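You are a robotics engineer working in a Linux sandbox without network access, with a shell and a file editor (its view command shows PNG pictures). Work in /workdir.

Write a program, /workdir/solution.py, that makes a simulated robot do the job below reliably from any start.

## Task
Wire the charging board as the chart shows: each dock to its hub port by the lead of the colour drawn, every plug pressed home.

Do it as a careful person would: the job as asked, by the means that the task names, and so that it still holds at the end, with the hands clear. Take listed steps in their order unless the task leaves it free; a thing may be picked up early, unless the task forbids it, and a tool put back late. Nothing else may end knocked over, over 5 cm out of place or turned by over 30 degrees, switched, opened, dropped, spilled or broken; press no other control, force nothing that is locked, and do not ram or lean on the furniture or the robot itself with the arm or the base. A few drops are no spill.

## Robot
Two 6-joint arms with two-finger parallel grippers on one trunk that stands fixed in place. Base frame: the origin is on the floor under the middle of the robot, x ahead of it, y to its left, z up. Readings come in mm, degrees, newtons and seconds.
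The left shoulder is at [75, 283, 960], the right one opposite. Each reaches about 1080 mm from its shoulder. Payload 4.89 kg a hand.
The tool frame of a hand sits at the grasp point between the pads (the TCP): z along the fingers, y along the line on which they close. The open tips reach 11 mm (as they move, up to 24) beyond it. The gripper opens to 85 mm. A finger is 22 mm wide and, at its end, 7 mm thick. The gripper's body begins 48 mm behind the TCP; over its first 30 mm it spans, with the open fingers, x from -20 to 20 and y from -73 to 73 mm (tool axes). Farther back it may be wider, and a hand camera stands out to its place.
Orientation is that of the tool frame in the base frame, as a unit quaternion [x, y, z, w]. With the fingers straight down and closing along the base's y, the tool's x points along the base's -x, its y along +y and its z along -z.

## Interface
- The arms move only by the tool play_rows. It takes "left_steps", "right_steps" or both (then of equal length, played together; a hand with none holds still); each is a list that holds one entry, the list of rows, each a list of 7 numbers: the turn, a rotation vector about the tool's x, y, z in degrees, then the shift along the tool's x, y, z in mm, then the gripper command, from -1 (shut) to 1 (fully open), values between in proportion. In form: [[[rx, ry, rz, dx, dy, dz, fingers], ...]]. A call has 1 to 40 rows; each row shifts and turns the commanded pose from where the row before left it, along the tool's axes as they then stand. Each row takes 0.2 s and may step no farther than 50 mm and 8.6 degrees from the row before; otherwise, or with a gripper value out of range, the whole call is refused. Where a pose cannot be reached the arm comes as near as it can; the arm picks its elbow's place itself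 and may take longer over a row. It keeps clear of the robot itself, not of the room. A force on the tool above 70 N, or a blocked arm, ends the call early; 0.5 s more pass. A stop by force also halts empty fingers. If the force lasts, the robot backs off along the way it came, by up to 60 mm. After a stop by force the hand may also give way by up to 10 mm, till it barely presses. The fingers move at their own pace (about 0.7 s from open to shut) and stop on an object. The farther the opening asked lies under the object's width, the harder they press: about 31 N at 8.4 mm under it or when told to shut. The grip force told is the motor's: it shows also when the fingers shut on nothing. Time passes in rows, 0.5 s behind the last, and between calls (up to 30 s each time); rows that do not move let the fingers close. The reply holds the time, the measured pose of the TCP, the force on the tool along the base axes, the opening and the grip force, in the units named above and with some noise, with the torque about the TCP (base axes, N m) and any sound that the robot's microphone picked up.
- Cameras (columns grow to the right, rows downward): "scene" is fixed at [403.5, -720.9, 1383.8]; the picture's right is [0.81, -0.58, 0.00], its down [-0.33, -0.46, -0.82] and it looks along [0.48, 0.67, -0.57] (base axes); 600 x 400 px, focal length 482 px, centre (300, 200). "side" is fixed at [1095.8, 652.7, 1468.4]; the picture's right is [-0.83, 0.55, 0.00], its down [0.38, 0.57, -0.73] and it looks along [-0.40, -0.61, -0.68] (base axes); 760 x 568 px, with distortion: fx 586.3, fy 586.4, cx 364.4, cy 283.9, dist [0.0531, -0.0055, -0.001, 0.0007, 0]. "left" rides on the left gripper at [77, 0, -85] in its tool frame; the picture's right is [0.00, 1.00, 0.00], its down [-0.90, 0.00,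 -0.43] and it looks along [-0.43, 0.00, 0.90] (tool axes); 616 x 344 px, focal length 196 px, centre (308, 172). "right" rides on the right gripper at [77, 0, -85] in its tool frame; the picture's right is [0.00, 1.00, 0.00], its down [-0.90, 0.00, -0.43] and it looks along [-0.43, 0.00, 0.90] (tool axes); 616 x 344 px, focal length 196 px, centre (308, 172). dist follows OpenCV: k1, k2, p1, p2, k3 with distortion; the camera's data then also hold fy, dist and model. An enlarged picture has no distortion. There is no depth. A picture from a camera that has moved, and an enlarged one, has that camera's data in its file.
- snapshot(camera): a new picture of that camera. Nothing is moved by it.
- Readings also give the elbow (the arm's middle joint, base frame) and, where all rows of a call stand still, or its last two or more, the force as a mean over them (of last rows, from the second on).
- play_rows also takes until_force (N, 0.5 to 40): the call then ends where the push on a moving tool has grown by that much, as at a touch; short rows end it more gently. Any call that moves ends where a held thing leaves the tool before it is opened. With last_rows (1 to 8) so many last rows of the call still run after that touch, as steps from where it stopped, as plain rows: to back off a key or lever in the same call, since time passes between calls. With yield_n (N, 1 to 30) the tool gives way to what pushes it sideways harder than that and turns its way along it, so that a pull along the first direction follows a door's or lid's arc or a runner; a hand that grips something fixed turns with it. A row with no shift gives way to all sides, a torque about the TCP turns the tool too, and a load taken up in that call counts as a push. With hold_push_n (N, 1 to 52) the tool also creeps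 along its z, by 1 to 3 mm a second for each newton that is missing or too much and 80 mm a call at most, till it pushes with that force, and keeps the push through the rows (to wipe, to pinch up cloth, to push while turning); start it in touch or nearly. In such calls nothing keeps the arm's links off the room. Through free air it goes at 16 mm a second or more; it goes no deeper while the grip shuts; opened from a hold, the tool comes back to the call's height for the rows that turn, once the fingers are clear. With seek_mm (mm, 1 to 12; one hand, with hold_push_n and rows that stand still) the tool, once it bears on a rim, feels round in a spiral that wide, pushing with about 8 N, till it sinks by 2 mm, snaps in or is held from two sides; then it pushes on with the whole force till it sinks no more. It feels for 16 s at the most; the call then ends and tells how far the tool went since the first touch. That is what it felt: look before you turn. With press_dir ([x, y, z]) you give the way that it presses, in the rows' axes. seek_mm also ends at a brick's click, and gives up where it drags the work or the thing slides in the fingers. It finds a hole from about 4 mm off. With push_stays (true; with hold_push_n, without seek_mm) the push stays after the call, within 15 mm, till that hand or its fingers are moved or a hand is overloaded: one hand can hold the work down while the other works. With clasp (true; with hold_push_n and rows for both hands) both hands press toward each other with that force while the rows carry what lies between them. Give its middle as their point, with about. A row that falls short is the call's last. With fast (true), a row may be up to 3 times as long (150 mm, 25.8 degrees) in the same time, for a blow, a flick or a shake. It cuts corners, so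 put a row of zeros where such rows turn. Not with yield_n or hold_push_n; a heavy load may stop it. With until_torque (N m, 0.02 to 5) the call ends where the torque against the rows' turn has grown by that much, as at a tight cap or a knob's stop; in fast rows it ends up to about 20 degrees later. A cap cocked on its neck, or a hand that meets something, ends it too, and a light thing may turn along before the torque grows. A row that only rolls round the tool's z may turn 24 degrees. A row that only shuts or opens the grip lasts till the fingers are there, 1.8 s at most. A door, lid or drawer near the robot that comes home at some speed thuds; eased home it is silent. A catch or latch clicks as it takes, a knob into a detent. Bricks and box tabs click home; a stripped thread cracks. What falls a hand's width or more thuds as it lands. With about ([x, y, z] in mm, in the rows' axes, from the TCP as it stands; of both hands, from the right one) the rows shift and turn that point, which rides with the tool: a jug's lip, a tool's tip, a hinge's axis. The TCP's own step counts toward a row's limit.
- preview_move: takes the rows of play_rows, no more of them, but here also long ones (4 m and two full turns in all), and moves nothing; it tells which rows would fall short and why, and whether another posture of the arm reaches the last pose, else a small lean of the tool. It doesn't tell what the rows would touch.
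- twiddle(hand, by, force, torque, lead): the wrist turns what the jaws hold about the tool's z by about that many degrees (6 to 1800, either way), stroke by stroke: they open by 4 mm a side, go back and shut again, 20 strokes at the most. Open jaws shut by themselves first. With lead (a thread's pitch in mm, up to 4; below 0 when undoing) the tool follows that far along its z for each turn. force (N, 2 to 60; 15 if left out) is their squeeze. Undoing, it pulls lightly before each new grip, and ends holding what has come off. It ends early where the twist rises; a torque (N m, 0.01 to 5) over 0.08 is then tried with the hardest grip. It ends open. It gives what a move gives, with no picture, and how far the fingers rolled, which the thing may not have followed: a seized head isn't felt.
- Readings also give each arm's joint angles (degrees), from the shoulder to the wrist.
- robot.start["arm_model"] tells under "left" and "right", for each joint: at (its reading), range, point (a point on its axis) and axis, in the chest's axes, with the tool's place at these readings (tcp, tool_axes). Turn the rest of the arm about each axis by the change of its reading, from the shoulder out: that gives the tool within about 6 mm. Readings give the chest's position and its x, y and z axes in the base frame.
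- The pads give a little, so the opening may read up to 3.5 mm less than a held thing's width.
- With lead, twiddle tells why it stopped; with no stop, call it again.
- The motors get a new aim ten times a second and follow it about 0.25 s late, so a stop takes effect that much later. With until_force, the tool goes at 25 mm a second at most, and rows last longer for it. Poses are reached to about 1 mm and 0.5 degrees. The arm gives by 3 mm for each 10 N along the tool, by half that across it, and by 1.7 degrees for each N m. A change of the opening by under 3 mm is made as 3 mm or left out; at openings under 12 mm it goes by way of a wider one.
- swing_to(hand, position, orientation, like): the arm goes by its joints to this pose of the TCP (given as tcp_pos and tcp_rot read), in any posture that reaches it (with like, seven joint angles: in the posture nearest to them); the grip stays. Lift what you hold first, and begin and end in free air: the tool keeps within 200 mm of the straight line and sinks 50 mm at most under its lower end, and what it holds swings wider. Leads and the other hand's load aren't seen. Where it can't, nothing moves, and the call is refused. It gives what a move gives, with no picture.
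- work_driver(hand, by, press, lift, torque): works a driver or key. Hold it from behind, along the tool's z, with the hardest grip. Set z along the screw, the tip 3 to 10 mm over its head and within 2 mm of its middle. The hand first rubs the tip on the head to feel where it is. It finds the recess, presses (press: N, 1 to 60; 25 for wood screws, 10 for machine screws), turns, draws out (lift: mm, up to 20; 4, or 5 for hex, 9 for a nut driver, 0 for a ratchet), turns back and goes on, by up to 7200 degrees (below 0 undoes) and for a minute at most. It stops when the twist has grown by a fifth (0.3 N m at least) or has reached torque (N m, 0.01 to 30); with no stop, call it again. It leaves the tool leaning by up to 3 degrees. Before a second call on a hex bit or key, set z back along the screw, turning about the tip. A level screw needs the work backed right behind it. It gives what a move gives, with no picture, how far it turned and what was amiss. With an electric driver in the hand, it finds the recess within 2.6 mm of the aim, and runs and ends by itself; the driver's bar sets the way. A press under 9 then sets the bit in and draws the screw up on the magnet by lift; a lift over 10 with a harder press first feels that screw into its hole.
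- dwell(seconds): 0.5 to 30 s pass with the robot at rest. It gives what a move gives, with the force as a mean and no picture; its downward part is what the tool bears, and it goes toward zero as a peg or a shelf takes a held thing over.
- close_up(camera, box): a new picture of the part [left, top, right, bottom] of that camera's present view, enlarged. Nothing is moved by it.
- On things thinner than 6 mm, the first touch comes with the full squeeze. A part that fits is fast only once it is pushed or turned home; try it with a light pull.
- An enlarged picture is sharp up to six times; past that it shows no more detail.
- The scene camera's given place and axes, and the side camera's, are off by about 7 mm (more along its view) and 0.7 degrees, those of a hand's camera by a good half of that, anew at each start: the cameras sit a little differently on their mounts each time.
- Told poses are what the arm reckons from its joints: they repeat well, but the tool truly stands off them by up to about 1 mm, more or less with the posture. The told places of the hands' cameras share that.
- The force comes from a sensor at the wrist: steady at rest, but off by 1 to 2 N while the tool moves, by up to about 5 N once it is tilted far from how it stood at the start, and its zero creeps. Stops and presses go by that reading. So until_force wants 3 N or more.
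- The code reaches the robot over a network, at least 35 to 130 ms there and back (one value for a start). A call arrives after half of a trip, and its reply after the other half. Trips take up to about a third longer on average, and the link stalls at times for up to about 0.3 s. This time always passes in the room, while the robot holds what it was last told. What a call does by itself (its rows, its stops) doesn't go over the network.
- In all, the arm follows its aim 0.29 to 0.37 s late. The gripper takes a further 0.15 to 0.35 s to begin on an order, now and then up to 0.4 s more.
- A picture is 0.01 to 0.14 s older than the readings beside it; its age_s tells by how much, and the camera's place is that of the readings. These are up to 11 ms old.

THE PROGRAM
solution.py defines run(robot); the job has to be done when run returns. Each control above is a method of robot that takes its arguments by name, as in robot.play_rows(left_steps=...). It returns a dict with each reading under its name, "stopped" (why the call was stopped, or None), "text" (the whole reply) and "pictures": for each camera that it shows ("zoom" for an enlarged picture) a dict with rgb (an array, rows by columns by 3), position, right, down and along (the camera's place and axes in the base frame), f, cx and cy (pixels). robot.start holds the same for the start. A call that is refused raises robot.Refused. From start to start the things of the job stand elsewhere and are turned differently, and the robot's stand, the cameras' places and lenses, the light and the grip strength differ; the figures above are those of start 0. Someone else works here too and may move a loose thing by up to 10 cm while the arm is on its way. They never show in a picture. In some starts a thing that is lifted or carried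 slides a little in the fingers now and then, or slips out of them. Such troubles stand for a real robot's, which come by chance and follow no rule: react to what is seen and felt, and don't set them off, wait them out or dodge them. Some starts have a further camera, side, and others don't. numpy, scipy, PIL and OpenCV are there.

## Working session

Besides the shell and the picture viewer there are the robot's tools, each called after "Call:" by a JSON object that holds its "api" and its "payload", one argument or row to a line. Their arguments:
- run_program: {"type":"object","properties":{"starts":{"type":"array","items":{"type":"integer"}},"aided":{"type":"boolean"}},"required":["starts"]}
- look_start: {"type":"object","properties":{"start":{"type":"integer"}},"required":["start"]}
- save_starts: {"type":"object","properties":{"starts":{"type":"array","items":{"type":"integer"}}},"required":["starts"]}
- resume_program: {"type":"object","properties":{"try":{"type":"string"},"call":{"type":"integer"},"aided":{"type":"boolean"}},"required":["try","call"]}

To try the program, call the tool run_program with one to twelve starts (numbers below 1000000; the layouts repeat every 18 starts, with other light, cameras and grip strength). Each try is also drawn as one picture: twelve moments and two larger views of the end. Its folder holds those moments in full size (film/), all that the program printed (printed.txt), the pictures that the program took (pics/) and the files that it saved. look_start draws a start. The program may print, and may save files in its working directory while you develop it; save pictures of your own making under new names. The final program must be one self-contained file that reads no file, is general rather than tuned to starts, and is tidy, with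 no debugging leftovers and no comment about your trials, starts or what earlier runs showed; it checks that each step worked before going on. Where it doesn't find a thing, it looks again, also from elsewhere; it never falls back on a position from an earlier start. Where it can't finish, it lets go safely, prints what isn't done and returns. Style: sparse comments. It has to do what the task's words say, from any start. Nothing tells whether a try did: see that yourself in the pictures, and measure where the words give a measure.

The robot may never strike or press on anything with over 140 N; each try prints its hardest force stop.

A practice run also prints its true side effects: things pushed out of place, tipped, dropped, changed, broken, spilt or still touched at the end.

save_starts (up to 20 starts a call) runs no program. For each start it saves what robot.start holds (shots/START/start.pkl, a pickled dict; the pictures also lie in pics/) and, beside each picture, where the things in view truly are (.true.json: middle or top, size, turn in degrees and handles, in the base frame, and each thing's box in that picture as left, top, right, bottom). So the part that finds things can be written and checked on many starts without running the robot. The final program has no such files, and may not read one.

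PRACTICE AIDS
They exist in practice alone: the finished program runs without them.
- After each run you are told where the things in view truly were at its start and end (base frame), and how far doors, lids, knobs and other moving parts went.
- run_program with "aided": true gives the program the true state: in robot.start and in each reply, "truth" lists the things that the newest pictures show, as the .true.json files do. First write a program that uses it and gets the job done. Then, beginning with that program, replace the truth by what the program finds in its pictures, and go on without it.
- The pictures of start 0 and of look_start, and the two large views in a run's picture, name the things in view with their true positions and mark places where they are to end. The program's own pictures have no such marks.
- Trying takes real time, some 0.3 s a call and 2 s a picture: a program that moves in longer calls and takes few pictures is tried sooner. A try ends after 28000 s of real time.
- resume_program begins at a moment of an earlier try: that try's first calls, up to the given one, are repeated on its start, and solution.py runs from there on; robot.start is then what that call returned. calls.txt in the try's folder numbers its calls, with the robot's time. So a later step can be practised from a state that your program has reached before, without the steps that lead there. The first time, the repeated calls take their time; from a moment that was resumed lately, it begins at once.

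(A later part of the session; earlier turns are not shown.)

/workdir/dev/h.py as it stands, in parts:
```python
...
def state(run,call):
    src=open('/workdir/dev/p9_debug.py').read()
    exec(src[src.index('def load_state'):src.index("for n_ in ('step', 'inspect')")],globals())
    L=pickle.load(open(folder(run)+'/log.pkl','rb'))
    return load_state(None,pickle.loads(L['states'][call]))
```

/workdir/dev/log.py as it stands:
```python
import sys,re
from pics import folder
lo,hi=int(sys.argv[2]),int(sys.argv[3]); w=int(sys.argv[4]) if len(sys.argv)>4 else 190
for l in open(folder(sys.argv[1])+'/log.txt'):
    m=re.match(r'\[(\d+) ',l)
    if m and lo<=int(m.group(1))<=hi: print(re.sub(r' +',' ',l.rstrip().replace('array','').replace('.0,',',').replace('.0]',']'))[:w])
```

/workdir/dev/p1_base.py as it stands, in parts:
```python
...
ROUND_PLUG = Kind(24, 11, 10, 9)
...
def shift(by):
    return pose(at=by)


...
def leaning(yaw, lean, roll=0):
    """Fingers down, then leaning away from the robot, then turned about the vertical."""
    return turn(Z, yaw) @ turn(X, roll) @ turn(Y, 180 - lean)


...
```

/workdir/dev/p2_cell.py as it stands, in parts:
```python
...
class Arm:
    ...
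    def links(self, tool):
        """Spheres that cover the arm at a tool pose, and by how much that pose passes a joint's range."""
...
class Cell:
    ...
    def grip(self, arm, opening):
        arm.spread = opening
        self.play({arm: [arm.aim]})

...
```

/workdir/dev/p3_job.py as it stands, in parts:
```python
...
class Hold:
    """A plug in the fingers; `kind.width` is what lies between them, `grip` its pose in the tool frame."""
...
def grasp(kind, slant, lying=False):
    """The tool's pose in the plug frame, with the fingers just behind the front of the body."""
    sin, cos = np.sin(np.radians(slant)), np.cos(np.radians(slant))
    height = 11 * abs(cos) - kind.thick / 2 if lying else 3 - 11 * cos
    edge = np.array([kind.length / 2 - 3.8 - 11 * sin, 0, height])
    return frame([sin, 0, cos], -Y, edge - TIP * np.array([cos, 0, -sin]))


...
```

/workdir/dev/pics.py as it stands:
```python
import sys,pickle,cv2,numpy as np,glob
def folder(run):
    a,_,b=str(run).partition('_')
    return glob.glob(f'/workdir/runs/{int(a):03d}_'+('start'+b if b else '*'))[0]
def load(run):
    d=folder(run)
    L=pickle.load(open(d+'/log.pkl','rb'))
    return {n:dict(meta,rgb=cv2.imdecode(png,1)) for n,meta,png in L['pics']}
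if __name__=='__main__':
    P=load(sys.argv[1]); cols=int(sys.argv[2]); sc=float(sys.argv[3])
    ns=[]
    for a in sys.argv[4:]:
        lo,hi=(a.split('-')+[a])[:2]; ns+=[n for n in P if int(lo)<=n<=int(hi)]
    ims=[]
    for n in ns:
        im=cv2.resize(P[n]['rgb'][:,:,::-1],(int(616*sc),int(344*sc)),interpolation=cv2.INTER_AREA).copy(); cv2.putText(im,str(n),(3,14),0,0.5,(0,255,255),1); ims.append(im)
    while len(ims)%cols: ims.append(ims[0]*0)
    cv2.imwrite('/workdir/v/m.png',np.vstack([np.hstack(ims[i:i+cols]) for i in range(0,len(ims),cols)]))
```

Call:
{"api": "run_program", "payload": {
  "starts": [248,266,284,302,242,260,278,116,245,263,247,265]
}}

```text
start 248: the program ran to its end; ended at 88 s after 44 calls; force stops 0; side effects: cb green lead a is still touched; picture: runs/039_start248/film.png
truly, at the start (base frame, mm): red lead middle [516.0, -296.0, 742.0]; red plug middle [544.0, -203.0, 744.0], turned -29.0 degrees; red plug middle [581.0, -223.0, 744.0], turned -29.0 degrees; green lead middle [466.0, 479.0, 743.0]; green plug middle [480.0, 383.0, 745.0], turned -161.0 degrees; green plug middle [512.0, 392.0, 745.0], turned -163.0 degrees; blue lead middle [820.0, -256.0, 742.0]; blue plug middle [765.0, -176.0, 744.0], turned 22.0 degrees; blue plug middle [804.0, -160.0, 744.0], turned 22.0 degrees; orange lead middle [699.0, 497.0, 742.0]; orange plug middle [733.0, 405.0, 744.0], turned -147.0 degrees; orange plug middle [768.0, 428.0, 745.0], turned -147.0 degrees; purple lead middle [493.0, 419.0, 743.0]; purple plug middle [534.0, 332.0, 744.0], turned -148.0 degrees; purple plug middle [567.0, 355.0, 744.0], turned -143.0 degrees
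truly, at the end (base frame, mm): red lead middle [516.0, -296.0, 742.0]; red plug middle [544.0, -203.0, 744.0], turned -29.0 degrees; red plug middle [581.0, -223.0, 744.0], turned -29.0 degrees; green lead middle [627.0, -2.0, 1157.0]; green plug middle [634.0, -60.0, 1299.0], turned -177.0 degrees; green plug middle [647.0, 1.0, 986.0], turned -11.0 degrees; blue lead middle [820.0, -256.0, 742.0]; blue plug middle [765.0, -176.0, 744.0], turned 22.0 degrees; blue plug middle [804.0, -160.0, 744.0], turned 22.0 degrees; orange lead middle [699.0, 497.0, 742.0]; orange plug middle [733.0, 405.0, 744.0], turned -147.0 degrees; orange plug middle [768.0, 428.0, 745.0], turned -147.0 degrees; purple lead middle [592.0, 458.0, 742.0]; purple plug middle [565.0, 349.0, 744.0], turned 178.0 degrees; purple plug middle [688.0, 403.0, 744.0], turned -134.0 degrees
[33 72s] STOP hoist back 0 pitch 55 yaw 110 x 60
[37 81s] STOP took green hub [('green', {'purple'}), ('purple', {'green'})]
[40 88s] END pics 17 cpu 15

start 266: the program ran to its end; ended at 88 s after 44 calls; force stops 0; side effects: cb green lead a is still touched; picture: runs/039_start266/film.png
truly, at the start (base frame, mm): red lead middle [516.0, -296.0, 742.0]; red plug middle [544.0, -203.0, 744.0], turned -29.0 degrees; red plug middle [581.0, -223.0, 744.0], turned -29.0 degrees; green lead middle [466.0, 479.0, 743.0]; green plug middle [480.0, 383.0, 745.0], turned -161.0 degrees; green plug middle [512.0, 392.0, 745.0], turned -163.0 degrees; blue lead middle [820.0, -256.0, 742.0]; blue plug middle [765.0, -176.0, 744.0], turned 22.0 degrees; blue plug middle [804.0, -160.0, 744.0], turned 22.0 degrees; orange lead middle [699.0, 497.0, 742.0]; orange plug middle [733.0,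 405.0, 744.0], turned -147.0 degrees; orange plug middle [768.0, 428.0, 745.0], turned -147.0 degrees; purple lead middle [493.0, 419.0, 743.0]; purple plug middle [534.0, 332.0, 744.0], turned -148.0 degrees; purple plug middle [567.0, 355.0, 744.0], turned -143.0 degrees
truly, at the end (base frame, mm): red lead middle [516.0, -296.0, 742.0]; red plug middle [544.0, -203.0, 744.0], turned -29.0 degrees; red plug middle [581.0, -223.0, 744.0], turned -29.0 degrees; green lead middle [627.0, -16.0, 1153.0]; green plug middle [634.0, -64.0, 1297.0], turned 179.0 degrees; green plug middle [640.0, -31.0, 982.0], turned -27.0 degrees; blue lead middle [820.0, -256.0, 742.0]; blue plug middle [765.0, -176.0, 744.0], turned 22.0 degrees; blue plug middle [804.0, -160.0, 744.0], turned 22.0 degrees; orange lead middle [702.0, 499.0, 742.0]; orange plug middle [734.0, 406.0, 744.0], turned -153.0 degrees; orange plug middle [768.0, 428.0, 745.0], turned -147.0 degrees; purple lead middle [731.0, 554.0, 744.0]; purple plug middle [664.0, 483.0, 745.0], turned 155.0 degrees; purple plug middle [704.0, 460.0, 748.0], turned 150.0 degrees
[33 72s] STOP hoist back 70 pitch 55 yaw 110 x 120
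[37 81s] STOP took green hub [('green', {'purple'}), ('purple', {'green'})]
[40 88s] END pics 17 cpu 14

start 284: the program ran to its end; ended at 86 s after 44 calls; force stops 0; side effects: cb green lead a is still touched; picture: runs/039_start284/film.png
truly, at the start (base frame, mm): red lead middle [516.0, -296.0, 742.0]; red plug middle [544.0, -203.0, 744.0], turned -29.0 degrees; red plug middle [581.0, -223.0, 744.0], turned -29.0 degrees; green lead middle [466.0, 479.0, 743.0]; green plug middle [480.0, 383.0, 745.0], turned -161.0 degrees; green plug middle [512.0, 392.0, 745.0], turned -163.0 degrees; blue lead middle [820.0, -256.0, 742.0]; blue plug middle [765.0, -176.0, 744.0], turned 22.0 degrees; blue plug middle [804.0, -160.0, 744.0], turned 22.0 degrees; orange lead middle [699.0, 497.0, 742.0]; orange plug middle [733.0, 405.0, 744.0], turned -147.0 degrees; orange plug middle [768.0, 428.0, 745.0], turned -147.0 degrees; purple lead middle [493.0, 419.0, 743.0]; purple plug middle [534.0, 332.0, 744.0], turned -148.0 degrees; purple plug middle [567.0, 355.0, 744.0], turned -143.0 degrees
truly, at the end (base frame, mm): red lead middle [516.0, -296.0, 742.0]; red plug middle [544.0, -203.0, 744.0], turned -29.0 degrees; red plug middle [581.0, -223.0, 744.0], turned -29.0 degrees; green lead middle [624.0, -21.0, 1150.0]; green plug middle [635.0, -63.0, 1296.0], turned 175.0 degrees; green plug middle [623.0, -45.0, 979.0], turned -26.0 degrees; blue lead middle [820.0, -256.0, 742.0]; blue plug middle [765.0, -176.0, 744.0], turned 22.0 degrees; blue plug middle [804.0, -160.0, 744.0], turned 22.0 degrees; orange lead middle [702.0, 499.0, 742.0]; orange plug middle [735.0, 406.0, 744.0], turned -150.0 degrees; orange plug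 middle [769.0, 428.0, 745.0], turned -147.0 degrees; purple lead middle [784.0, 521.0, 744.0]; purple plug middle [689.0, 479.0, 748.0], turned 127.0 degrees; purple plug middle [728.0, 449.0, 747.0], turned 122.0 degrees
[33 70s] STOP hoist back 70 pitch 55 yaw 110 x 120
[37 79s] STOP took green hub [('green', {'purple'}), ('purple', {'green'})]
[40 86s] END pics 17 cpu 14

start 302: the program ran to its end; ended at 105 s after 56 calls; force stops 0; side effects: cb green lead b is still touched; picture: runs/039_start302/film.png
truly, at the start (base frame, mm): red lead middle [516.0, -296.0, 742.0]; red plug middle [544.0, -203.0, 744.0], turned -29.0 degrees; red plug middle [581.0, -223.0, 744.0], turned -29.0 degrees; green lead middle [466.0, 479.0, 743.0]; green plug middle [480.0, 383.0, 745.0], turned -161.0 degrees; green plug middle [512.0, 392.0, 745.0], turned -163.0 degrees; blue lead middle [820.0, -256.0, 742.0]; blue plug middle [765.0, -176.0, 744.0], turned 22.0 degrees; blue plug middle [804.0, -160.0, 744.0], turned 22.0 degrees; orange lead middle [699.0, 497.0, 742.0]; orange plug middle [733.0, 405.0, 744.0], turned -147.0 degrees; orange plug middle [768.0, 428.0, 745.0], turned -147.0 degrees; purple lead middle [493.0, 419.0, 743.0]; purple plug middle [534.0, 332.0, 744.0], turned -148.0 degrees; purple plug middle [567.0, 355.0, 744.0], turned -143.0 degrees
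truly, at the end (base frame, mm): red lead middle [516.0, -296.0, 742.0]; red plug middle [544.0, -203.0, 744.0], turned -29.0 degrees; red plug middle [581.0, -223.0, 744.0], turned -29.0 degrees; green lead middle [641.0, -6.0, 1152.0]; green plug middle [628.0, -4.0, 981.0], turned 9.0 degrees; green plug middle [632.0, -65.0, 1289.0], turned 180.0 degrees; blue lead middle [820.0, -256.0, 742.0]; blue plug middle [765.0, -176.0, 744.0], turned 22.0 degrees; blue plug middle [804.0, -160.0, 744.0], turned 22.0 degrees; orange lead middle [699.0, 497.0, 742.0]; orange plug middle [733.0, 405.0, 744.0], turned -147.0 degrees; orange plug middle [768.0, 428.0, 745.0], turned -147.0 degrees; purple lead middle [626.0, 430.0, 757.0]; purple plug middle [566.0, 359.0, 748.0], turned 140.0 degrees; purple plug middle [586.0, 343.0, 747.0], turned 66.0 degrees
[34 74s] !! setback the fingers have closed to 2.9 mm, not on the green plug
[45 89s] STOP hoist back 70 pitch 55 yaw 130 x 60
[49 98s] STOP took green dock [('green', {'purple'}), ('purple', {'green'})]
[52 105s] END pics 21 cpu 17

start 242: the program ran to its end; ended at 87 s after 44 calls; force stops 0; side effects: cb orange lead b is still touched; picture: runs/039_start242/film.png
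truly, at the start (base frame, mm): red lead middle [679.0, -324.0, 742.0]; red plug middle [659.0, -227.0, 744.0], turned 0.0 degrees; red plug middle [701.0, -231.0, 744.0], turned -1.0 degrees; green lead middle [612.0, 347.0, 742.0]; green plug middle [566.0, 260.0, 744.0], turned 164.0 degrees; green plug middle [606.0, 248.0, 745.0], turned 164.0 degrees; blue lead middle [757.0, -371.0, 742.0]; blue plug middle [762.0, -273.0, 744.0], turned -13.0 degrees; blue plug middle [797.0, -285.0, 744.0], turned -15.0 degrees; orange lead middle [816.0, 405.0, 743.0]; orange plug middle [843.0, 307.0, 744.0], turned -158.0 degrees; orange plug middle [860.0, 326.0, 745.0], turned -165.0 degrees; purple lead middle [769.0, 409.0, 743.0]; purple plug middle [719.0, 332.0, 744.0], turned 169.0 degrees; purple plug middle [763.0, 306.0, 744.0], turned 166.0 degrees
truly, at the end (base frame, mm): red lead middle [679.0, -324.0, 742.0]; red plug middle [659.0, -227.0, 744.0], turned 0.0 degrees; red plug middle [701.0, -231.0, 744.0], turned -1.0 degrees; green lead middle [612.0, 347.0, 742.0]; green plug middle [566.0, 260.0, 744.0], turned 164.0 degrees; green plug middle [606.0, 248.0, 745.0], turned 164.0 degrees; blue lead middle [757.0, -371.0, 742.0]; blue plug middle [762.0, -273.0, 744.0], turned -13.0 degrees; blue plug middle [797.0, -285.0, 744.0], turned -15.0 degrees; orange lead middle [694.0, 1.0, 1153.0]; orange plug middle [683.0, 20.0, 983.0], turned 8.0 degrees; orange plug middle [684.0, -66.0, 1289.0], turned 180.0 degrees; purple lead middle [767.0, 237.0, 782.0]; purple plug middle [712.0, 305.0, 749.0], turned -160.0 degrees; purple plug middle [752.0, 332.0, 747.0], turned -160.0 degrees
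[33 72s] STOP hoist back 0 pitch 0 yaw 130 x 120
[37 81s] STOP took orange dock [('orange', {'purple'}), ('purple', {'orange'})]
[40 87s] END pics 17 cpu 15

start 260: the program ran to its end; ended at 92 s after 44 calls; force stops 0; side effects: cb orange lead b is still touched; picture: runs/039_start260/film.png
truly, at the start (base frame, mm): red lead middle [679.0, -324.0, 742.0]; red plug middle [659.0, -227.0, 744.0], turned 0.0 degrees; red plug middle [701.0, -231.0, 744.0], turned -1.0 degrees; green lead middle [612.0, 347.0, 742.0]; green plug middle [566.0, 260.0, 744.0], turned 164.0 degrees; green plug middle [606.0, 248.0, 745.0], turned 164.0 degrees; blue lead middle [757.0, -371.0, 742.0]; blue plug middle [762.0, -273.0, 744.0], turned -13.0 degrees; blue plug middle [797.0, -285.0, 744.0], turned -15.0 degrees; orange lead middle [816.0, 405.0, 743.0]; orange plug middle [843.0, 307.0, 744.0], turned -158.0 degrees; orange plug middle [860.0, 326.0, 745.0], turned -165.0 degrees; purple lead middle [769.0, 409.0, 743.0]; purple plug middle [719.0, 332.0, 744.0], turned 169.0 degrees; purple plug middle [763.0, 306.0, 744.0], turned 166.0 degrees
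truly, at the end (base frame, mm): red lead middle [679.0, -324.0, 742.0]; red plug middle [659.0, -227.0, 744.0], turned 0.0 degrees; red plug middle [701.0, -231.0, 744.0], turned -1.0 degrees; green lead middle [612.0, 347.0, 742.0]; green plug middle [566.0, 260.0, 744.0], turned 164.0 degrees; green plug middle [606.0, 248.0, 745.0], turned 164.0 degrees; blue lead middle [757.0, -371.0, 742.0]; blue plug middle [762.0, -273.0, 744.0], turned -13.0 degrees; blue plug middle [797.0, -285.0, 744.0], turned -15.0 degrees; orange lead middle [690.0, -10.0, 1154.0]; orange plug middle [675.0, -12.0, 984.0], turned 14.0 degrees; orange plug middle [684.0, -66.0, 1290.0], turned -179.0 degrees; purple lead middle [665.0, 438.0, 742.0]; purple plug middle [706.0, 341.0, 744.0], turned -148.0 degrees; purple plug middle [744.0, 390.0, 744.0], turned -143.0 degrees
[33 76s] STOP hoist back 70 pitch 0 yaw 130 x 120
[37 85s] STOP took orange dock [('orange', {'purple'}), ('purple', {'orange'})]
[40 91s] END pics 17 cpu 15

start 278: the program ran to its end; ended at 87 s after 44 calls; force stops 0; side effects: cb orange lead b is still touched; picture: runs/039_start278/film.png
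truly, at the start (base frame, mm): red lead middle [679.0, -324.0, 742.0]; red plug middle [659.0, -227.0, 744.0], turned 0.0 degrees; red plug middle [701.0, -231.0, 744.0], turned -1.0 degrees; green lead middle [612.0, 347.0, 742.0]; green plug middle [566.0, 260.0, 744.0], turned 164.0 degrees; green plug middle [606.0, 248.0, 745.0], turned 164.0 degrees; blue lead middle [757.0, -371.0, 742.0]; blue plug middle [762.0, -273.0, 744.0], turned -13.0 degrees; blue plug middle [797.0, -285.0, 744.0], turned -15.0 degrees; orange lead middle [816.0, 405.0, 743.0]; orange plug middle [843.0, 307.0, 744.0], turned -158.0 degrees; orange plug middle [860.0, 326.0, 745.0], turned -165.0 degrees; purple lead middle [769.0, 409.0, 743.0]; purple plug middle [719.0, 332.0, 744.0], turned 169.0 degrees; purple plug middle [763.0, 306.0, 744.0], turned 166.0 degrees
truly, at the end (base frame, mm): red lead middle [679.0, -324.0, 742.0]; red plug middle [659.0, -227.0, 744.0], turned 0.0 degrees; red plug middle [701.0, -231.0, 744.0], turned -1.0 degrees; green lead middle [612.0, 347.0, 742.0]; green plug middle [566.0, 260.0, 744.0], turned 164.0 degrees; green plug middle [606.0, 248.0, 745.0], turned 164.0 degrees; blue lead middle [757.0, -371.0, 742.0]; blue plug middle [762.0, -273.0, 744.0], turned -13.0 degrees; blue plug middle [797.0, -285.0, 744.0], turned -15.0 degrees; orange lead middle [691.0, -12.0, 1156.0]; orange plug middle [675.0, -16.0, 986.0], turned 14.0 degrees; orange plug middle [683.0, -65.0, 1292.0], turned 180.0 degrees; purple lead middle [642.0, 424.0, 744.0]; purple plug middle [703.0, 338.0, 745.0], turned -134.0 degrees; purple plug middle [735.0, 399.0, 744.0], turned -125.0 degrees
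[33 72s] STOP hoist back 70 pitch 0 yaw 130 x 120
[37 81s] STOP took orange dock [('orange', {'purple'}), ('purple', {'orange'})]
[40 87s] END pics 17 cpu 15

start 116: the program ran to its end; ended at 87 s after 44 calls; force stops 0; side effects: cb orange lead b is still touched; picture: runs/039_start116/film.png
truly, at the start (base frame, mm): red lead middle [679.0, -324.0, 742.0]; red plug middle [659.0, -227.0, 744.0], turned 0.0 degrees; red plug middle [701.0, -231.0, 744.0], turned -1.0 degrees; green lead middle [612.0, 347.0, 742.0]; green plug middle [566.0, 260.0, 744.0], turned 164.0 degrees; green plug middle [606.0, 248.0, 745.0], turned 164.0 degrees; blue lead middle [757.0, -371.0, 742.0]; blue plug middle [762.0, -273.0, 744.0], turned -13.0 degrees; blue plug middle [797.0, -285.0, 744.0], turned -15.0 degrees; orange lead middle [816.0, 405.0, 743.0]; orange plug middle [843.0, 307.0, 744.0], turned -158.0 degrees; orange plug middle [860.0, 326.0, 745.0], turned -165.0 degrees; purple lead middle [769.0, 409.0, 743.0]; purple plug middle [719.0, 332.0, 744.0], turned 169.0 degrees; purple plug middle [763.0, 306.0, 744.0], turned 166.0 degrees
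truly, at the end (base frame, mm): red lead middle [679.0, -324.0, 742.0]; red plug middle [659.0, -227.0, 744.0], turned 0.0 degrees; red plug middle [701.0, -231.0, 744.0], turned -1.0 degrees; green lead middle [612.0, 347.0, 742.0]; green plug middle [566.0, 260.0, 744.0], turned 164.0 degrees; green plug middle [606.0, 248.0, 745.0], turned 164.0 degrees; blue lead middle [757.0, -371.0, 742.0]; blue plug middle [762.0, -273.0, 744.0], turned -13.0 degrees; blue plug middle [797.0, -285.0, 744.0], turned -15.0 degrees; orange lead middle [695.0, 0.0, 1156.0]; orange plug middle [683.0, 18.0, 987.0], turned 7.0 degrees; orange plug middle [684.0, -68.0, 1290.0], turned 180.0 degrees; purple lead middle [770.0, 239.0, 781.0]; purple plug middle [711.0, 305.0, 749.0], turned -158.0 degrees; purple plug middle [753.0, 334.0, 747.0], turned -159.0 degrees
[33 73s] STOP hoist back 0 pitch 0 yaw 130 x 120
[37 82s] STOP took orange dock [('orange', {'purple'}), ('purple', {'orange'})]
[40 87s] END pics 17 cpu 15

start 245: the program ran to its end; ended at 88 s after 44 calls; force stops 0; side effects: cb green lead a is still touched; picture: runs/039_start245/film.png
truly, at the start (base frame, mm): red lead middle [647.0, -482.0, 742.0]; red plug middle [596.0, -399.0, 744.0], turned 19.0 degrees; red plug middle [636.0, -385.0, 744.0], turned 19.0 degrees; green lead middle [657.0, 276.0, 743.0]; green plug middle [620.0, 186.0, 744.0], turned 170.0 degrees; green plug middle [661.0, 177.0, 745.0], turned 172.0 degrees; blue lead middle [779.0, -461.0, 742.0]; blue plug middle [784.0, -364.0, 744.0], turned -16.0 degrees; blue plug middle [825.0, -376.0, 744.0], turned -16.0 degrees; orange lead middle [953.0, 151.0, 742.0]; orange plug middle [935.0, 55.0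, 744.0], turned -178.0 degrees; orange plug middle [977.0, 56.0, 745.0], turned -178.0 degrees; purple lead middle [711.0, 302.0, 743.0]; purple plug middle [728.0, 210.0, 744.0], turned -157.0 degrees; purple plug middle [767.0, 220.0, 744.0], turned -156.0 degrees
truly, at the end (base frame, mm): red lead middle [647.0, -482.0, 742.0]; red plug middle [596.0, -399.0, 744.0], turned 19.0 degrees; red plug middle [636.0, -385.0, 744.0], turned 19.0 degrees; green lead middle [695.0, -4.0, 1156.0]; green plug middle [701.0, -65.0, 1290.0], turned -180.0 degrees; green plug middle [710.0, -2.0, 984.0], turned -21.0 degrees; blue lead middle [779.0, -461.0, 742.0]; blue plug middle [784.0, -364.0, 744.0], turned -16.0 degrees; blue plug middle [825.0, -376.0, 744.0], turned -16.0 degrees; orange lead middle [953.0, 151.0, 742.0]; orange plug middle [935.0, 55.0, 744.0], turned -178.0 degrees; orange plug middle [977.0, 56.0, 745.0], turned -178.0 degrees; purple lead middle [839.0, 289.0, 758.0]; purple plug middle [772.0, 220.0, 749.0], turned -135.0 degrees; purple plug middle [784.0, 217.0, 746.0], turned 87.0 degrees
[33 73s] STOP hoist back 0 pitch 0 yaw 130 x 120
[37 83s] STOP took green hub [('green', {'purple'}), ('purple', {'green'})]
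[40 88s] END pics 17 cpu 14

start 263: the program ran to its end; ended at 57 s after 23 calls; force stops 0; side effects: none; picture: runs/039_start263/film.png
truly, at the start (base frame, mm): red lead middle [647.0, -482.0, 742.0]; red plug middle [596.0, -399.0, 744.0], turned 19.0 degrees; red plug middle [636.0, -385.0, 744.0], turned 19.0 degrees; green lead middle [657.0, 276.0, 743.0]; green plug middle [620.0, 186.0, 744.0], turned 170.0 degrees; green plug middle [661.0, 177.0, 745.0], turned 172.0 degrees; blue lead middle [779.0, -461.0, 742.0]; blue plug middle [784.0, -364.0, 744.0], turned -16.0 degrees; blue plug middle [825.0, -376.0, 744.0], turned -16.0 degrees; orange lead middle [953.0, 151.0, 742.0]; orange plug middle [935.0, 55.0, 744.0], turned -178.0 degrees; orange plug middle [977.0, 56.0, 745.0], turned -178.0 degrees; purple lead middle [711.0, 302.0, 743.0]; purple plug middle [728.0, 210.0, 744.0], turned -157.0 degrees; purple plug middle [767.0, 220.0, 744.0], turned -156.0 degrees
truly, at the end (base frame, mm): red lead middle [647.0, -482.0, 742.0]; red plug middle [596.0, -399.0, 744.0], turned 19.0 degrees; red plug middle [636.0, -385.0, 744.0], turned 19.0 degrees; green lead middle [657.0, 276.0, 743.0]; green plug middle [620.0, 186.0, 744.0], turned 170.0 degrees; green plug middle [661.0, 177.0, 745.0], turned 172.0 degrees; blue lead middle [779.0, -461.0, 742.0]; blue plug middle [784.0, -364.0, 744.0], turned -16.0 degrees; blue plug middle [825.0, -376.0, 744.0], turned -16.0 degrees; orange lead middle [953.0, 151.0, 742.0]; orange plug middle [935.0, 55.0, 744.0], turned -178.0 degrees; orange plug middle [977.0, 56.0, 745.0], turned -178.0 degrees; purple lead middle [711.0, 302.0, 743.0]; purple plug middle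 [728.0, 210.0, 744.0], turned -157.0 degrees; purple plug middle [767.0, 220.0, 744.0], turned -156.0 degrees
ValueError: min() iterable argument is empty
[23 57s] END pics 12 cpu 12

start 247: the program ran to its end; ended at 56 s after 23 calls; force stops 0; side effects: none; picture: runs/039_start247/film.png
truly, at the start (base frame, mm): red lead middle [601.0, -284.0, 742.0]; red plug middle [555.0, -199.0, 744.0], turned 16.0 degrees; red plug middle [595.0, -187.0, 744.0], turned 16.0 degrees; green lead middle [599.0, 447.0, 742.0]; green plug middle [605.0, 349.0, 744.0], turned -164.0 degrees; green plug middle [646.0, 360.0, 746.0], turned -164.0 degrees; blue lead middle [694.0, -294.0, 742.0]; blue plug middle [687.0, -197.0, 744.0], turned -9.0 degrees; blue plug middle [729.0, -204.0, 744.0], turned -9.0 degrees; orange lead middle [832.0, 437.0, 742.0]; orange plug middle [781.0, 353.0, 744.0], turned 161.0 degrees; orange plug middle [821.0, 340.0, 745.0], turned 161.0 degrees; purple lead middle [656.0, 338.0, 743.0]; purple plug middle [605.0, 267.0, 744.0], turned -147.0 degrees; purple plug middle [640.0, 290.0, 744.0], turned -147.0 degrees
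truly, at the end (base frame, mm): red lead middle [601.0, -284.0, 742.0]; red plug middle [555.0, -199.0, 744.0], turned 16.0 degrees; red plug middle [595.0, -187.0, 744.0], turned 16.0 degrees; green lead middle [599.0, 447.0, 742.0]; green plug middle [605.0, 349.0, 744.0], turned -164.0 degrees; green plug middle [646.0, 360.0, 746.0], turned -164.0 degrees; blue lead middle [694.0, -294.0, 742.0]; blue plug middle [687.0, -197.0, 744.0], turned -9.0 degrees; blue plug middle [729.0, -204.0, 744.0], turned -9.0 degrees; orange lead middle [832.0, 437.0, 742.0]; orange plug middle [781.0, 353.0, 744.0], turned 161.0 degrees; orange plug middle [821.0, 340.0, 745.0], turned 161.0 degrees; purple lead middle [656.0, 338.0, 743.0]; purple plug middle [605.0, 267.0, 744.0], turned -147.0 degrees; purple plug middle [640.0, 290.0, 744.0], turned -147.0 degrees
ValueError: min() iterable argument is empty
[23 56s] END pics 12 cpu 11

start 265: the program ran to its end; ended at 54 s after 23 calls; force stops 0; side effects: none; picture: runs/039_start265/film.png
truly, at the start (base frame, mm): red lead middle [601.0, -284.0, 742.0]; red plug middle [555.0, -199.0, 744.0], turned 16.0 degrees; red plug middle [595.0, -187.0, 744.0], turned 16.0 degrees; green lead middle [599.0, 447.0, 742.0]; green plug middle [605.0, 349.0, 744.0], turned -164.0 degrees; green plug middle [646.0, 360.0, 746.0], turned -164.0 degrees; blue lead middle [694.0, -294.0, 742.0]; blue plug middle [687.0, -197.0, 744.0], turned -9.0 degrees; blue plug middle [729.0, -204.0, 744.0], turned -9.0 degrees; orange lead middle [832.0, 437.0, 742.0]; orange plug middle [781.0, 353.0, 744.0], turned 161.0 degrees; orange plug middle [821.0, 340.0, 745.0], turned 161.0 degrees; purple lead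 middle [656.0, 338.0, 743.0]; purple plug middle [605.0, 267.0, 744.0], turned -147.0 degrees; purple plug middle [640.0, 290.0, 744.0], turned -147.0 degrees
truly, at the end (base frame, mm): red lead middle [601.0, -284.0, 742.0]; red plug middle [555.0, -199.0, 744.0], turned 16.0 degrees; red plug middle [595.0, -187.0, 744.0], turned 16.0 degrees; green lead middle [599.0, 447.0, 742.0]; green plug middle [605.0, 349.0, 744.0], turned -164.0 degrees; green plug middle [646.0, 360.0, 746.0], turned -164.0 degrees; blue lead middle [694.0, -294.0, 742.0]; blue plug middle [687.0, -197.0, 744.0], turned -9.0 degrees; blue plug middle [729.0, -204.0, 744.0], turned -9.0 degrees; orange lead middle [832.0, 437.0, 742.0]; orange plug middle [781.0, 353.0, 744.0], turned 161.0 degrees; orange plug middle [821.0, 340.0, 745.0], turned 161.0 degrees; purple lead middle [656.0, 338.0, 743.0]; purple plug middle [605.0, 267.0, 744.0], turned -147.0 degrees; purple plug middle [640.0, 290.0, 744.0], turned -147.0 degrees
ValueError: min() iterable argument is empty
[23 54s] END pics 12 cpu 11
```

```bash
cd /workdir; ls runs | tail -3; python - <<'E'
import sys,cv2,numpy as np
sys.path.insert(0,'dev')
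from pics import load
ims=[]
for r in ('39_263','39_247','39_245','39_265'):
    P=load(r); ks=sorted(P); k=[n for n in ks if 18<=n<=22]
    print(r,ks)
    ims.append(P[k[-2] if len(k)>1 else k[0]]['rgb'][:,:,::-1])
cv2.imwrite('v/m.png',np.vstack([np.hstack(ims[:2]),np.hstack(ims[2:])]))
E
grep -a survey runs/039_start263/log.txt runs/039_start247/log.txt | sed 's/array//g; s/  */ /g' | cut -c1-330
```

```text
039_start278
039_start284
039_start302
39_263 [2, 4, 6, 8, 10, 12, 14, 16, 18, 20, 22, 23]
39_247 [2, 4, 6, 8, 10, 12, 14, 16, 18, 20, 22, 23]
39_245 [2, 4, 6, 8, 10, 12, 14, 16, 18, 20, 22, 24, 25, 27, 29, 33, 40]
39_265 [2, 4, 6, 8, 10, 12, 14, 16, 18, 20, 22, 23]
runs/039_start263/log.txt:[22 57s] survey [('red', ([ 596.18, -398.65, 744.03]), set()), ('orange', ([933.91, 55.13, 744.03]), set()), ('green', ([620.07, 186.5 , 744.03]), set()), ('blue', ([ 784.66, -364.16, 744.03]), set()), ('purple', ([727.2 , 210.25, 744.03]), set())]
runs/039_start247/log.txt:[22 56s] survey [('red', ([ 555.22, -199.91, 744.88]), set()), ('orange', ([783.25, 354.2 , 744.88]), set()), ('green', ([606.87, 350.3 , 744.88]), set()), ('blue', ([ 687.56, -197.83, 744.88]), set()), ('purple', ([606.32, 268.2 , 744.88]), set())]
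```

View /workdir/v/m.png

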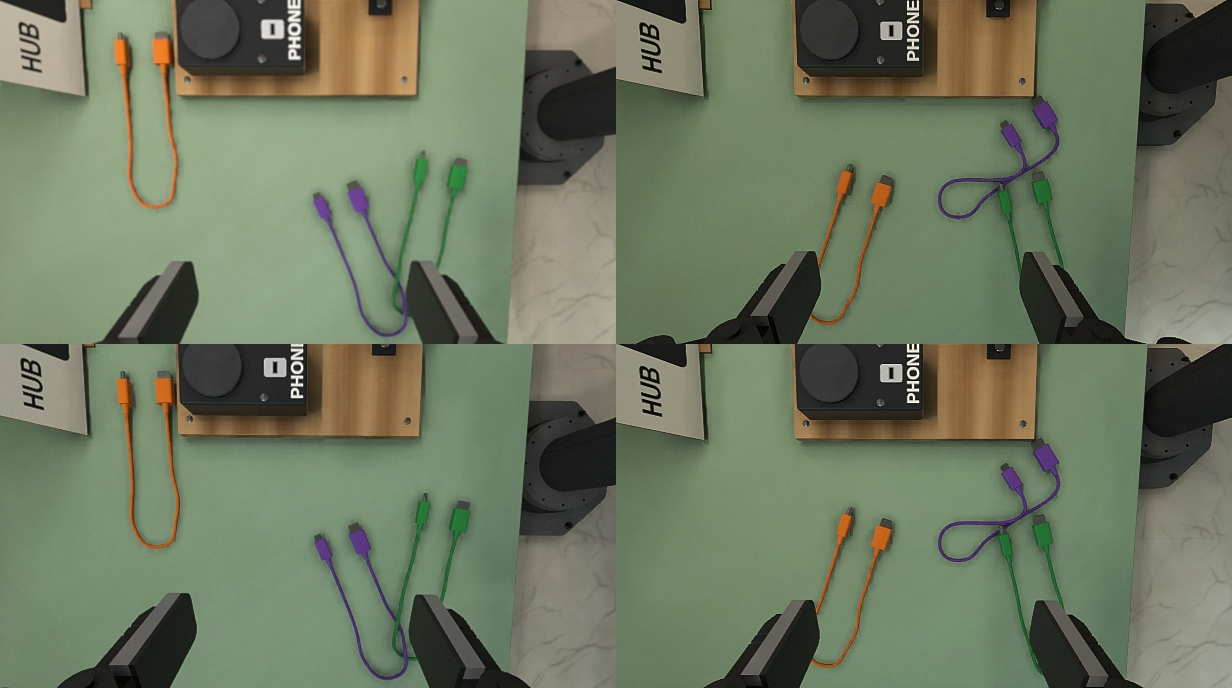

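```bash
cd /workdir; cat > dev/t59.py <<'E'
exec(open('/workdir/dev/h.py').read())
j=state('38_260',68)
arm=j.arms[1]
kind=ROUND_PLUG
print('board',j.board[:3,3])
arm.hold=Hold(j.leads[0],j.leads[0].dock,kind,inv(grasp(kind,35,True)))
for up in (150,420):
  for pitch in (0,35,55,70):
    print('up',up,'pitch',pitch)
    for yaw in (70,90,110,130,150,170):
        hand=leaning(-yaw*arm.side,35-90-pitch)@shift(-arm.hold.grip[:3,3])
        print('   yaw',yaw,[[round(float(arm.links(shift([x,y,740+up])@hand)[1])) for x in (500,600,700,800,900)] for y in (200,330,450)])
E
python dev/t59.py
```

```text
board [664.76  38.63 784.25]
up 150 pitch 0
   yaw 70 [[-31, -29, -28, -28, 8], [-40, -37, -35, -33, 8], [-48, -44, -41, -26, 8]]
   yaw 90 [[-23, -21, -21, -20, -20], [-31, -27, -25, -24, -23], [-38, -33, -30, -28, -21]]
   yaw 110 [[-13, -19, -20, -20, -21], [-19, -20, -19, -19, -19], [-29, -24, -22, -20, -20]]
   yaw 130 [[-4, -20, -29, -30, -31], [-5, -19, -22, -24, -25], [-15, -19, -19, -20, -21]]
   yaw 150 [[-2, -13, -12, -12, -12], [5, -12, -26, -23, -20], [-1, -15, -27, -30, -30]]
   yaw 170 [[7, 7, 6, 5, 5], [6, -7, -5, -3, -2], [7, -10, -15, -12, -9]]
up 150 pitch 35
   yaw 70 [[-22, -19, -17, 8, 8], [-35, -30, -27, 8, 8], [-45, -39, -30, 8, 8]]
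   yaw 90 [[-8, -3, 0, 2, 8], [-22, -16, -11, -8, 8], [-33, -25, -20, -16, 8]]
   yaw 110 [[8, 15, 13, 11, 9], [-9, 0, 6, 11, 14], [-20, -11, -4, 2, 6]]
   yaw 130 [[36, 17, 8, 8, 8], [6, 15, 8, 8, 8], [-7, 6, 15, 11, 8]]
   yaw 150 [[47, 26, 10, 8, 8], [51, 27, 11, 8, 8], [8, 21, 8, 8, 8]]
   yaw 170 [[41, 24, 10, 8, 8], [63, 34, 16, 8, 8], [58, 32, 15, 8, 8]]
up 150 pitch 55
   yaw 70 [[-25, -23, -21, 8, 8], [-37, -33, -27, 8, 8], [-46, -41, -9, 8, 8]]
   yaw 90 [[-13, -10, -9, 8, 8], [-25, -20, -16, 8, 8], [-35, -28, -24, 8, 8]]
   yaw 110 [[-5, 79, 57, 34, 8], [-14, -8, -6, -4, 17], [-23, -16, -11, -8, 8]]
   yaw 130 [[76, 53, 36, 20, 1], [-5, 79, 51, 30, 7], [-13, -6, 70, 42, 6]]
   yaw 150 [[66, 47, 32, 17, 2], [91, 58, 38, 22, 6], [-5, 70, 44, 25, 7]]
   yaw 170 [[58, 43, 29, 16, 6], [77, 53, 36, 21, 6], [91, 57, 38, 22, 7]]
up 150 pitch 70
   yaw 70 [[-31, -30, -15, 8, 8], [-40, -37, -15, 8, 8], [-45, -35, 8, 8, 8]]
   yaw 90 [[-23, -22, -21, 8, 8], [-31, -27, -25, 8, 8], [-39, -34, -27, 8, 8]]
   yaw 110 [[97, 77, 59, 36, 16], [-23, -20, -19, -3, 28], [-29, -25, -22, -3, 8]]
   yaw 130 [[83, 64, 47, 30, 1], [-19, 80, 59, 39, 8], [-22, -19, 68, 45, 14]]
   yaw 150 [[73, 57, 42, 27, 8], [93, 68, 49, 33, 14], [107, 76, 55, 36, 14]]
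   yaw 170 [[66, 52, 38, 24, 7], [81, 61, 45, 30, 13], [93, 66, 48, 32, 14]]
up 420 pitch 0
   yaw 70 [[-31, -29, -28, 8, 8], [-40, -37, -33, 8, 8], [-48, -44, -18, 8, 8]]
   yaw 90 [[-23, -21, -21, -20, 8], [-31, -27, -25, -24, 8], [-38, -33, -30, -15, 8]]
   yaw 110 [[-19, -19, -20, -20, -21], [-23, -20, -19, -19, -19], [-29, -24, -22, -20, -20]]
   yaw 130 [[-26, -28, -29, -30, -31], [-19, -20, -22, -24, -25], [-22, -19, -19, -20, -21]]
   yaw 150 [[-14, -13, -12, -12, -12], [-25, -32, -26, -23, -20], [-19, -23, -27, -30, -30]]
   yaw 170 [[7, 7, 6, 5, 5], [-12, -7, -5, -3, -2], [-23, -22, -15, -12, -9]]
up 420 pitch 35
   yaw 70 [[-22, -19, -17, 8, 8], [-35, -30, -17, 8, 8], [-45, -39, 8, 8, 8]]
   yaw 90 [[-8, -3, 0, 2, 8], [-22, -16, -11, -8, 8], [-33, -25, -20, 8, 8]]
   yaw 110 [[8, 15, 13, 11, 9], [-9, 0, 6, 11, 14], [-20, -11, -4, 2, 8]]
   yaw 130 [[8, 8, 8, 8, 8], [6, 14, 8, 8, 8], [-7, 6, 15, 11, 8]]
   yaw 150 [[8, 8, 8, 8, 8], [8, 8, 8, 8, 8], [8, 8, 8, 8, 8]]
   yaw 170 [[8, 8, 8, 8, 8], [8, 8, 8, 8, 8], [8, 8, 8, 8, 8]]
up 420 pitch 55
   yaw 70 [[-25, -23, -19, 8, 8], [-37, -33, -14, 8, 8], [-46, -41, 8, 8, 8]]
   yaw 90 [[-13, -10, -9, 10, 11], [-25, -20, -16, 8, 8], [-35, -28, -24, 8, 8]]
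   yaw 110 [[-5, 52, 35, 17, 8], [-14, -8, -6, 7, 35], [-23, -16, -11, -4, 16]]
   yaw 130 [[39, 25, 13, 1, -13], [-5, 49, 28, 11, -7], [-13, -6, 47, 23, -3]]
   yaw 150 [[26, 16, 6, -3, -5], [46, 26, 13, 1, -11], [-5, 39, 19, 5, -9]]
   yaw 170 [[20, 12, 7, 6, 6], [30, 18, 8, 1, 1], [44, 23, 11, 0, -3]]
up 420 pitch 70
   yaw 70 [[-31, -30, -12, 8, 8], [-40, -37, -18, 8, 8], [-49, -38, 8, 8, 8]]
   yaw 90 [[-23, -22, -9, 21, 22], [-31, -27, -19, 10, 12], [-39, -34, -21, 8, 8]]
   yaw 110 [[69, 55, 41, 24, 8], [-23, -20, -9, 10, 10], [-29, -25, -17, 6, 25]]
   yaw 130 [[54, 41, 29, 16, -1], [-19, 56, 40, 24, 5], [-22, -19, 49, 30, 4]]
   yaw 150 [[45, 33, 23, 11, -2], [60, 43, 29, 17, 3], [73, 51, 35, 20, 4]]
   yaw 170 [[39, 29, 19, 9, 5], [50, 36, 24, 13, 0], [60, 41, 27, 15, 2]]
```

```bash
cd /workdir; python dev/log.py 38_263 112 330 210 | grep -a "==\|!!\|find_plugs\|pick \|pinch\|push 4\|push 5\|survey" | sed 's/array//g' | cut -c1-215 | head -70; python dev/pics.py 38_263 4 0.5 114-121 213-222 225-232 236-244 246-252
```

```text
[114 280s] survey [('red', ([ 596.05, -398.61, 744.12]), set()), ('green', ([619.85, 186.19, 744.12]), {'purple'}), ('purple', ([727.04, 209.93, 744.12]), set())]
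[114 280s] == pick_up red
[119 286s] find_plugs [(17, ([ 596.07, -398.41, 745.01]), -161, ([0.01, 0.08]), 0.84, 1.0), (13, ([ 635.86, -384.65, 744.32]), -161, ([ 0. , -0.08]), 0.85, 1.0)] []
[119 286s] pick dock cost 17.1 slant 35 open 24.9 width 13 roll 0.00 tool [-70.8 -55.13 0. ]
[123 295s] push 4 True nudge [-0.08 -1.15 -0. ] tool [ 641.6 -401.2 762.5] err [0.63 1.35 0. ] F [1.3, 1.4, 0.7]
[128 303s] == take_hanging right red
[133 319s] find_plugs [(17, ([698.97, 5.49, 983.58]), 160, ([-1. , 0.02]), 0.94, 0.85)] []
[139 328s] == plug_in right red
[149 368s] == plug_in left red
[161 390s] survey [('green', ([619.68, 186.14, 744.12]), {'purple'}), ('purple', ([726.91, 209.89, 744.12]), set())]
[161 390s] == pick_up purple
[166 394s] find_plugs [(17, ([727.42, 209.33, 745.02]), 23, ([ 0. , -0.04]), 0.89, 1.0), (13, ([766.94, 218.88, 744.59]), 25, ([-0.01, 0.07]), 0.92, 1.0)] []
[166 394s] pick hub cost 36.8 slant 35 open 28.9 width 17 roll -0.00 tool [112.99 -55.09 0. ]
[170 403s] push 4 True nudge [0.61 2.75 0. ] tool [720. 226.5 762.8] err [-0.63 -2.21 0. ] F [0.6, 1.5, 1.3]
[175 412s] == take_hanging left purple
[180 428s] find_plugs [(13, ([690.49, -9.04, 991.21]), -130, ([-1. , 0.04]), 0.73, 0.98)] []
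[186 435s] == plug_in right purple
[193 471s] == seek right purple
[203 496s] == plug_in left purple
[212 510s] survey [('green', ([619.68, 186.14, 744.12]), {'purple'})]
[212 510s] == pick_up green
[217 518s] find_plugs [(17, ([638.09, 221.72, 748.6 ]), -44, ([0.38, 0.04]), 0.74, 0.48), (11, ([654.9 , 206.73, 744.7 ]), -14, ([-0.02, 0.1 ]), 0.87, 1.0)] []
[217 518s] pick dock cost 67.5 slant 35 open 16.9 width 11 roll -0.00 tool [ 76.39 -53.9 0. ]
[221 526s] push 4 True nudge [-0.98 -0.71 -0. ] tool [658.3 223.4 772.2] err [0.46 0.43 0. ] F [0.1, -0.5, 1.8]
[222 527s] push 5 True nudge 0 tool [658.6 223.2 772.2] err [0.76 0.23 0. ] F [-0.2, -0.8, 2.4]
[223 528s] !! setback the fingers have met something
[223 528s] == pick_up green
[228 533s] find_plugs [(17, ([638.2 , 221.8 , 748.09]), -43, ([0.38, 0.03]), 0.74, 0.5), (11, ([654.77, 206.35, 744.52]), -14, ([-0.01, -0. ]), 0.88, 1.0)] []
[228 533s] pick hub cost 77.1 slant 50 open 22.9 width 17 roll -0.00 tool [ 46.03 -62.24 0. ]
[232 540s] push 4 True nudge [-0.14 -0.63 -0. ] tool [654.8 238.3 771.1] err [1.08 0.6 0. ] F [-0.2, -0.9, 2.8]
[233 542s] push 5 True nudge 0 tool [654.8 238.3 771.1] err [1.08 0.6 0. ] F [-0.7, -1, 2.9]
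[234 543s] !! setback the fingers have met something
[234 543s] == pick_up green
[236 545s] == pinch_cord green
[238 546s] pinch [687.38 273.47 742.47] tool [687.38 273.47 764.12] [48. -0. 0.]
[241 552s] push 4 True nudge [-0.71 -0.54 -0. ] tool [687.6 273.5 767.6] err [0.93 0.58 0. ] F [-0.4, -0.5, 1.9]
[244 556s] !! setback the fingers have missed the green cord
[244 556s] == pick_up green
[249 561s] find_plugs [(17, ([641.79, 218.55, 748.56]), -53, ([0.41, 0.02]), 0.72, 0.5), (11, ([660.67, 206.99, 744.95]), -6, ([-0.04, 0.03]), 0.75, 1.0)] []
[249 561s] pick dock cost 90.6 slant 110 open 22.9 width 11 roll 0.00 tool [84.46 22.23 0. ]
[253 568s] push 4 True nudge [-1. -0.47 0. ] tool [660.6 199.8 771.6] err [1.63 0.08 0. ] F [-0.2, -0.5, 1.6]
[254 570s] push 5 True nudge 0 tool [660.3 200.2 771.3] err [1.33 0.48 0. ] F [0.1, -0.7, 1.4]
[255 571s] !! setback the fingers have met something
[255 571s] == pick_up green
[260 576s] find_plugs [(17, ([641. , 218.86, 753.08]), -52, ([0.05, 0.53]), 0.55, 0.8)] []
[260 576s] pick hub cost 111.9 slant 110 open 23.3 width 17 roll 0.53 tool [36.73 17.4 -0. ]
[262 578s] !! setback the green plug is not where it was
[262 578s] == pick_up green
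[264 581s] == pinch_cord green
[266 582s] pinch [671.6 283.3 742.47] tool [671.6 283.3 764.12] [72. -0. 0.]
[269 588s] push 4 True nudge [-0.87 -0.89 -0. ] tool [671.9 282.7 764.7] err [1.17 0.29 0. ] F [-0.4, -0.3, 0.9]
[272 592s] !! setback the fingers have missed the green cord
[272 592s] survey [('green', ([649.02, 217.04, 744.12]), {'purple'})]
[272 592s] == pick_up green
[277 596s] find_plugs [] []
[279 599s] find_plugs [] []
[281 601s] find_plugs [] []
[283 607s] find_plugs [(17, ([639.07, 218.41, 744.97]), 131, ([0.07, 0.06]), 0.78, 0.9), (11, ([657.76, 207.89, 744.37]), -7, ([0.03, 0.13]), 0.75, 0.72)] []
[283 607s] pick dock cost 115.1 slant 110 open 16.9 width 11 roll -0.00 tool [82.44 18.46 0. ]
[287 615s] push 4 True nudge [-0.57 -0.25 0. ] tool [657.2 203.3 772.2] err [0.83 0.12 0. ] F [0.1, -0.5, 1.3]
[288 616s] push 5 True nudge 0 tool [657.2 203.3 772.2] err [0.83 0.12 0. ] F [0, -1.2, 1.2]
[289 617s] !! setback the fingers have met something
[289 617s] == pick_up green
[294 622s] find_plugs [] []
[296 625s] find_plugs [] []
[298 627s] find_plugs [] []
[300 633s] find_plugs [(17, ([638.91, 218.39, 744.69]), 130, ([0.06, 0.05]), 0.79, 0.9), (11, ([657.03, 207.87, 744.74]), -10, ([-0.01, 0.1 ]), 0.72, 0.7)] []
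[300 633s] pick hub cost 122.0 slant 110 open 22.9 width 17 roll 0.00 tool [40.13 16.52 0. ]
[304 641s] push 4 True nudge [-0.52 0.37 -0. ] tool [636. 216.3 773.1] err [ 0.58 -0.11 0. ] F [-1.1, -0.2, 1.9]
[305 642s] push 5 True nudge 0 tool [636.1 216.1 773.1] err [ 0.68 -0.31 0. ] F [-0.8, -0.3, 1.8]
```

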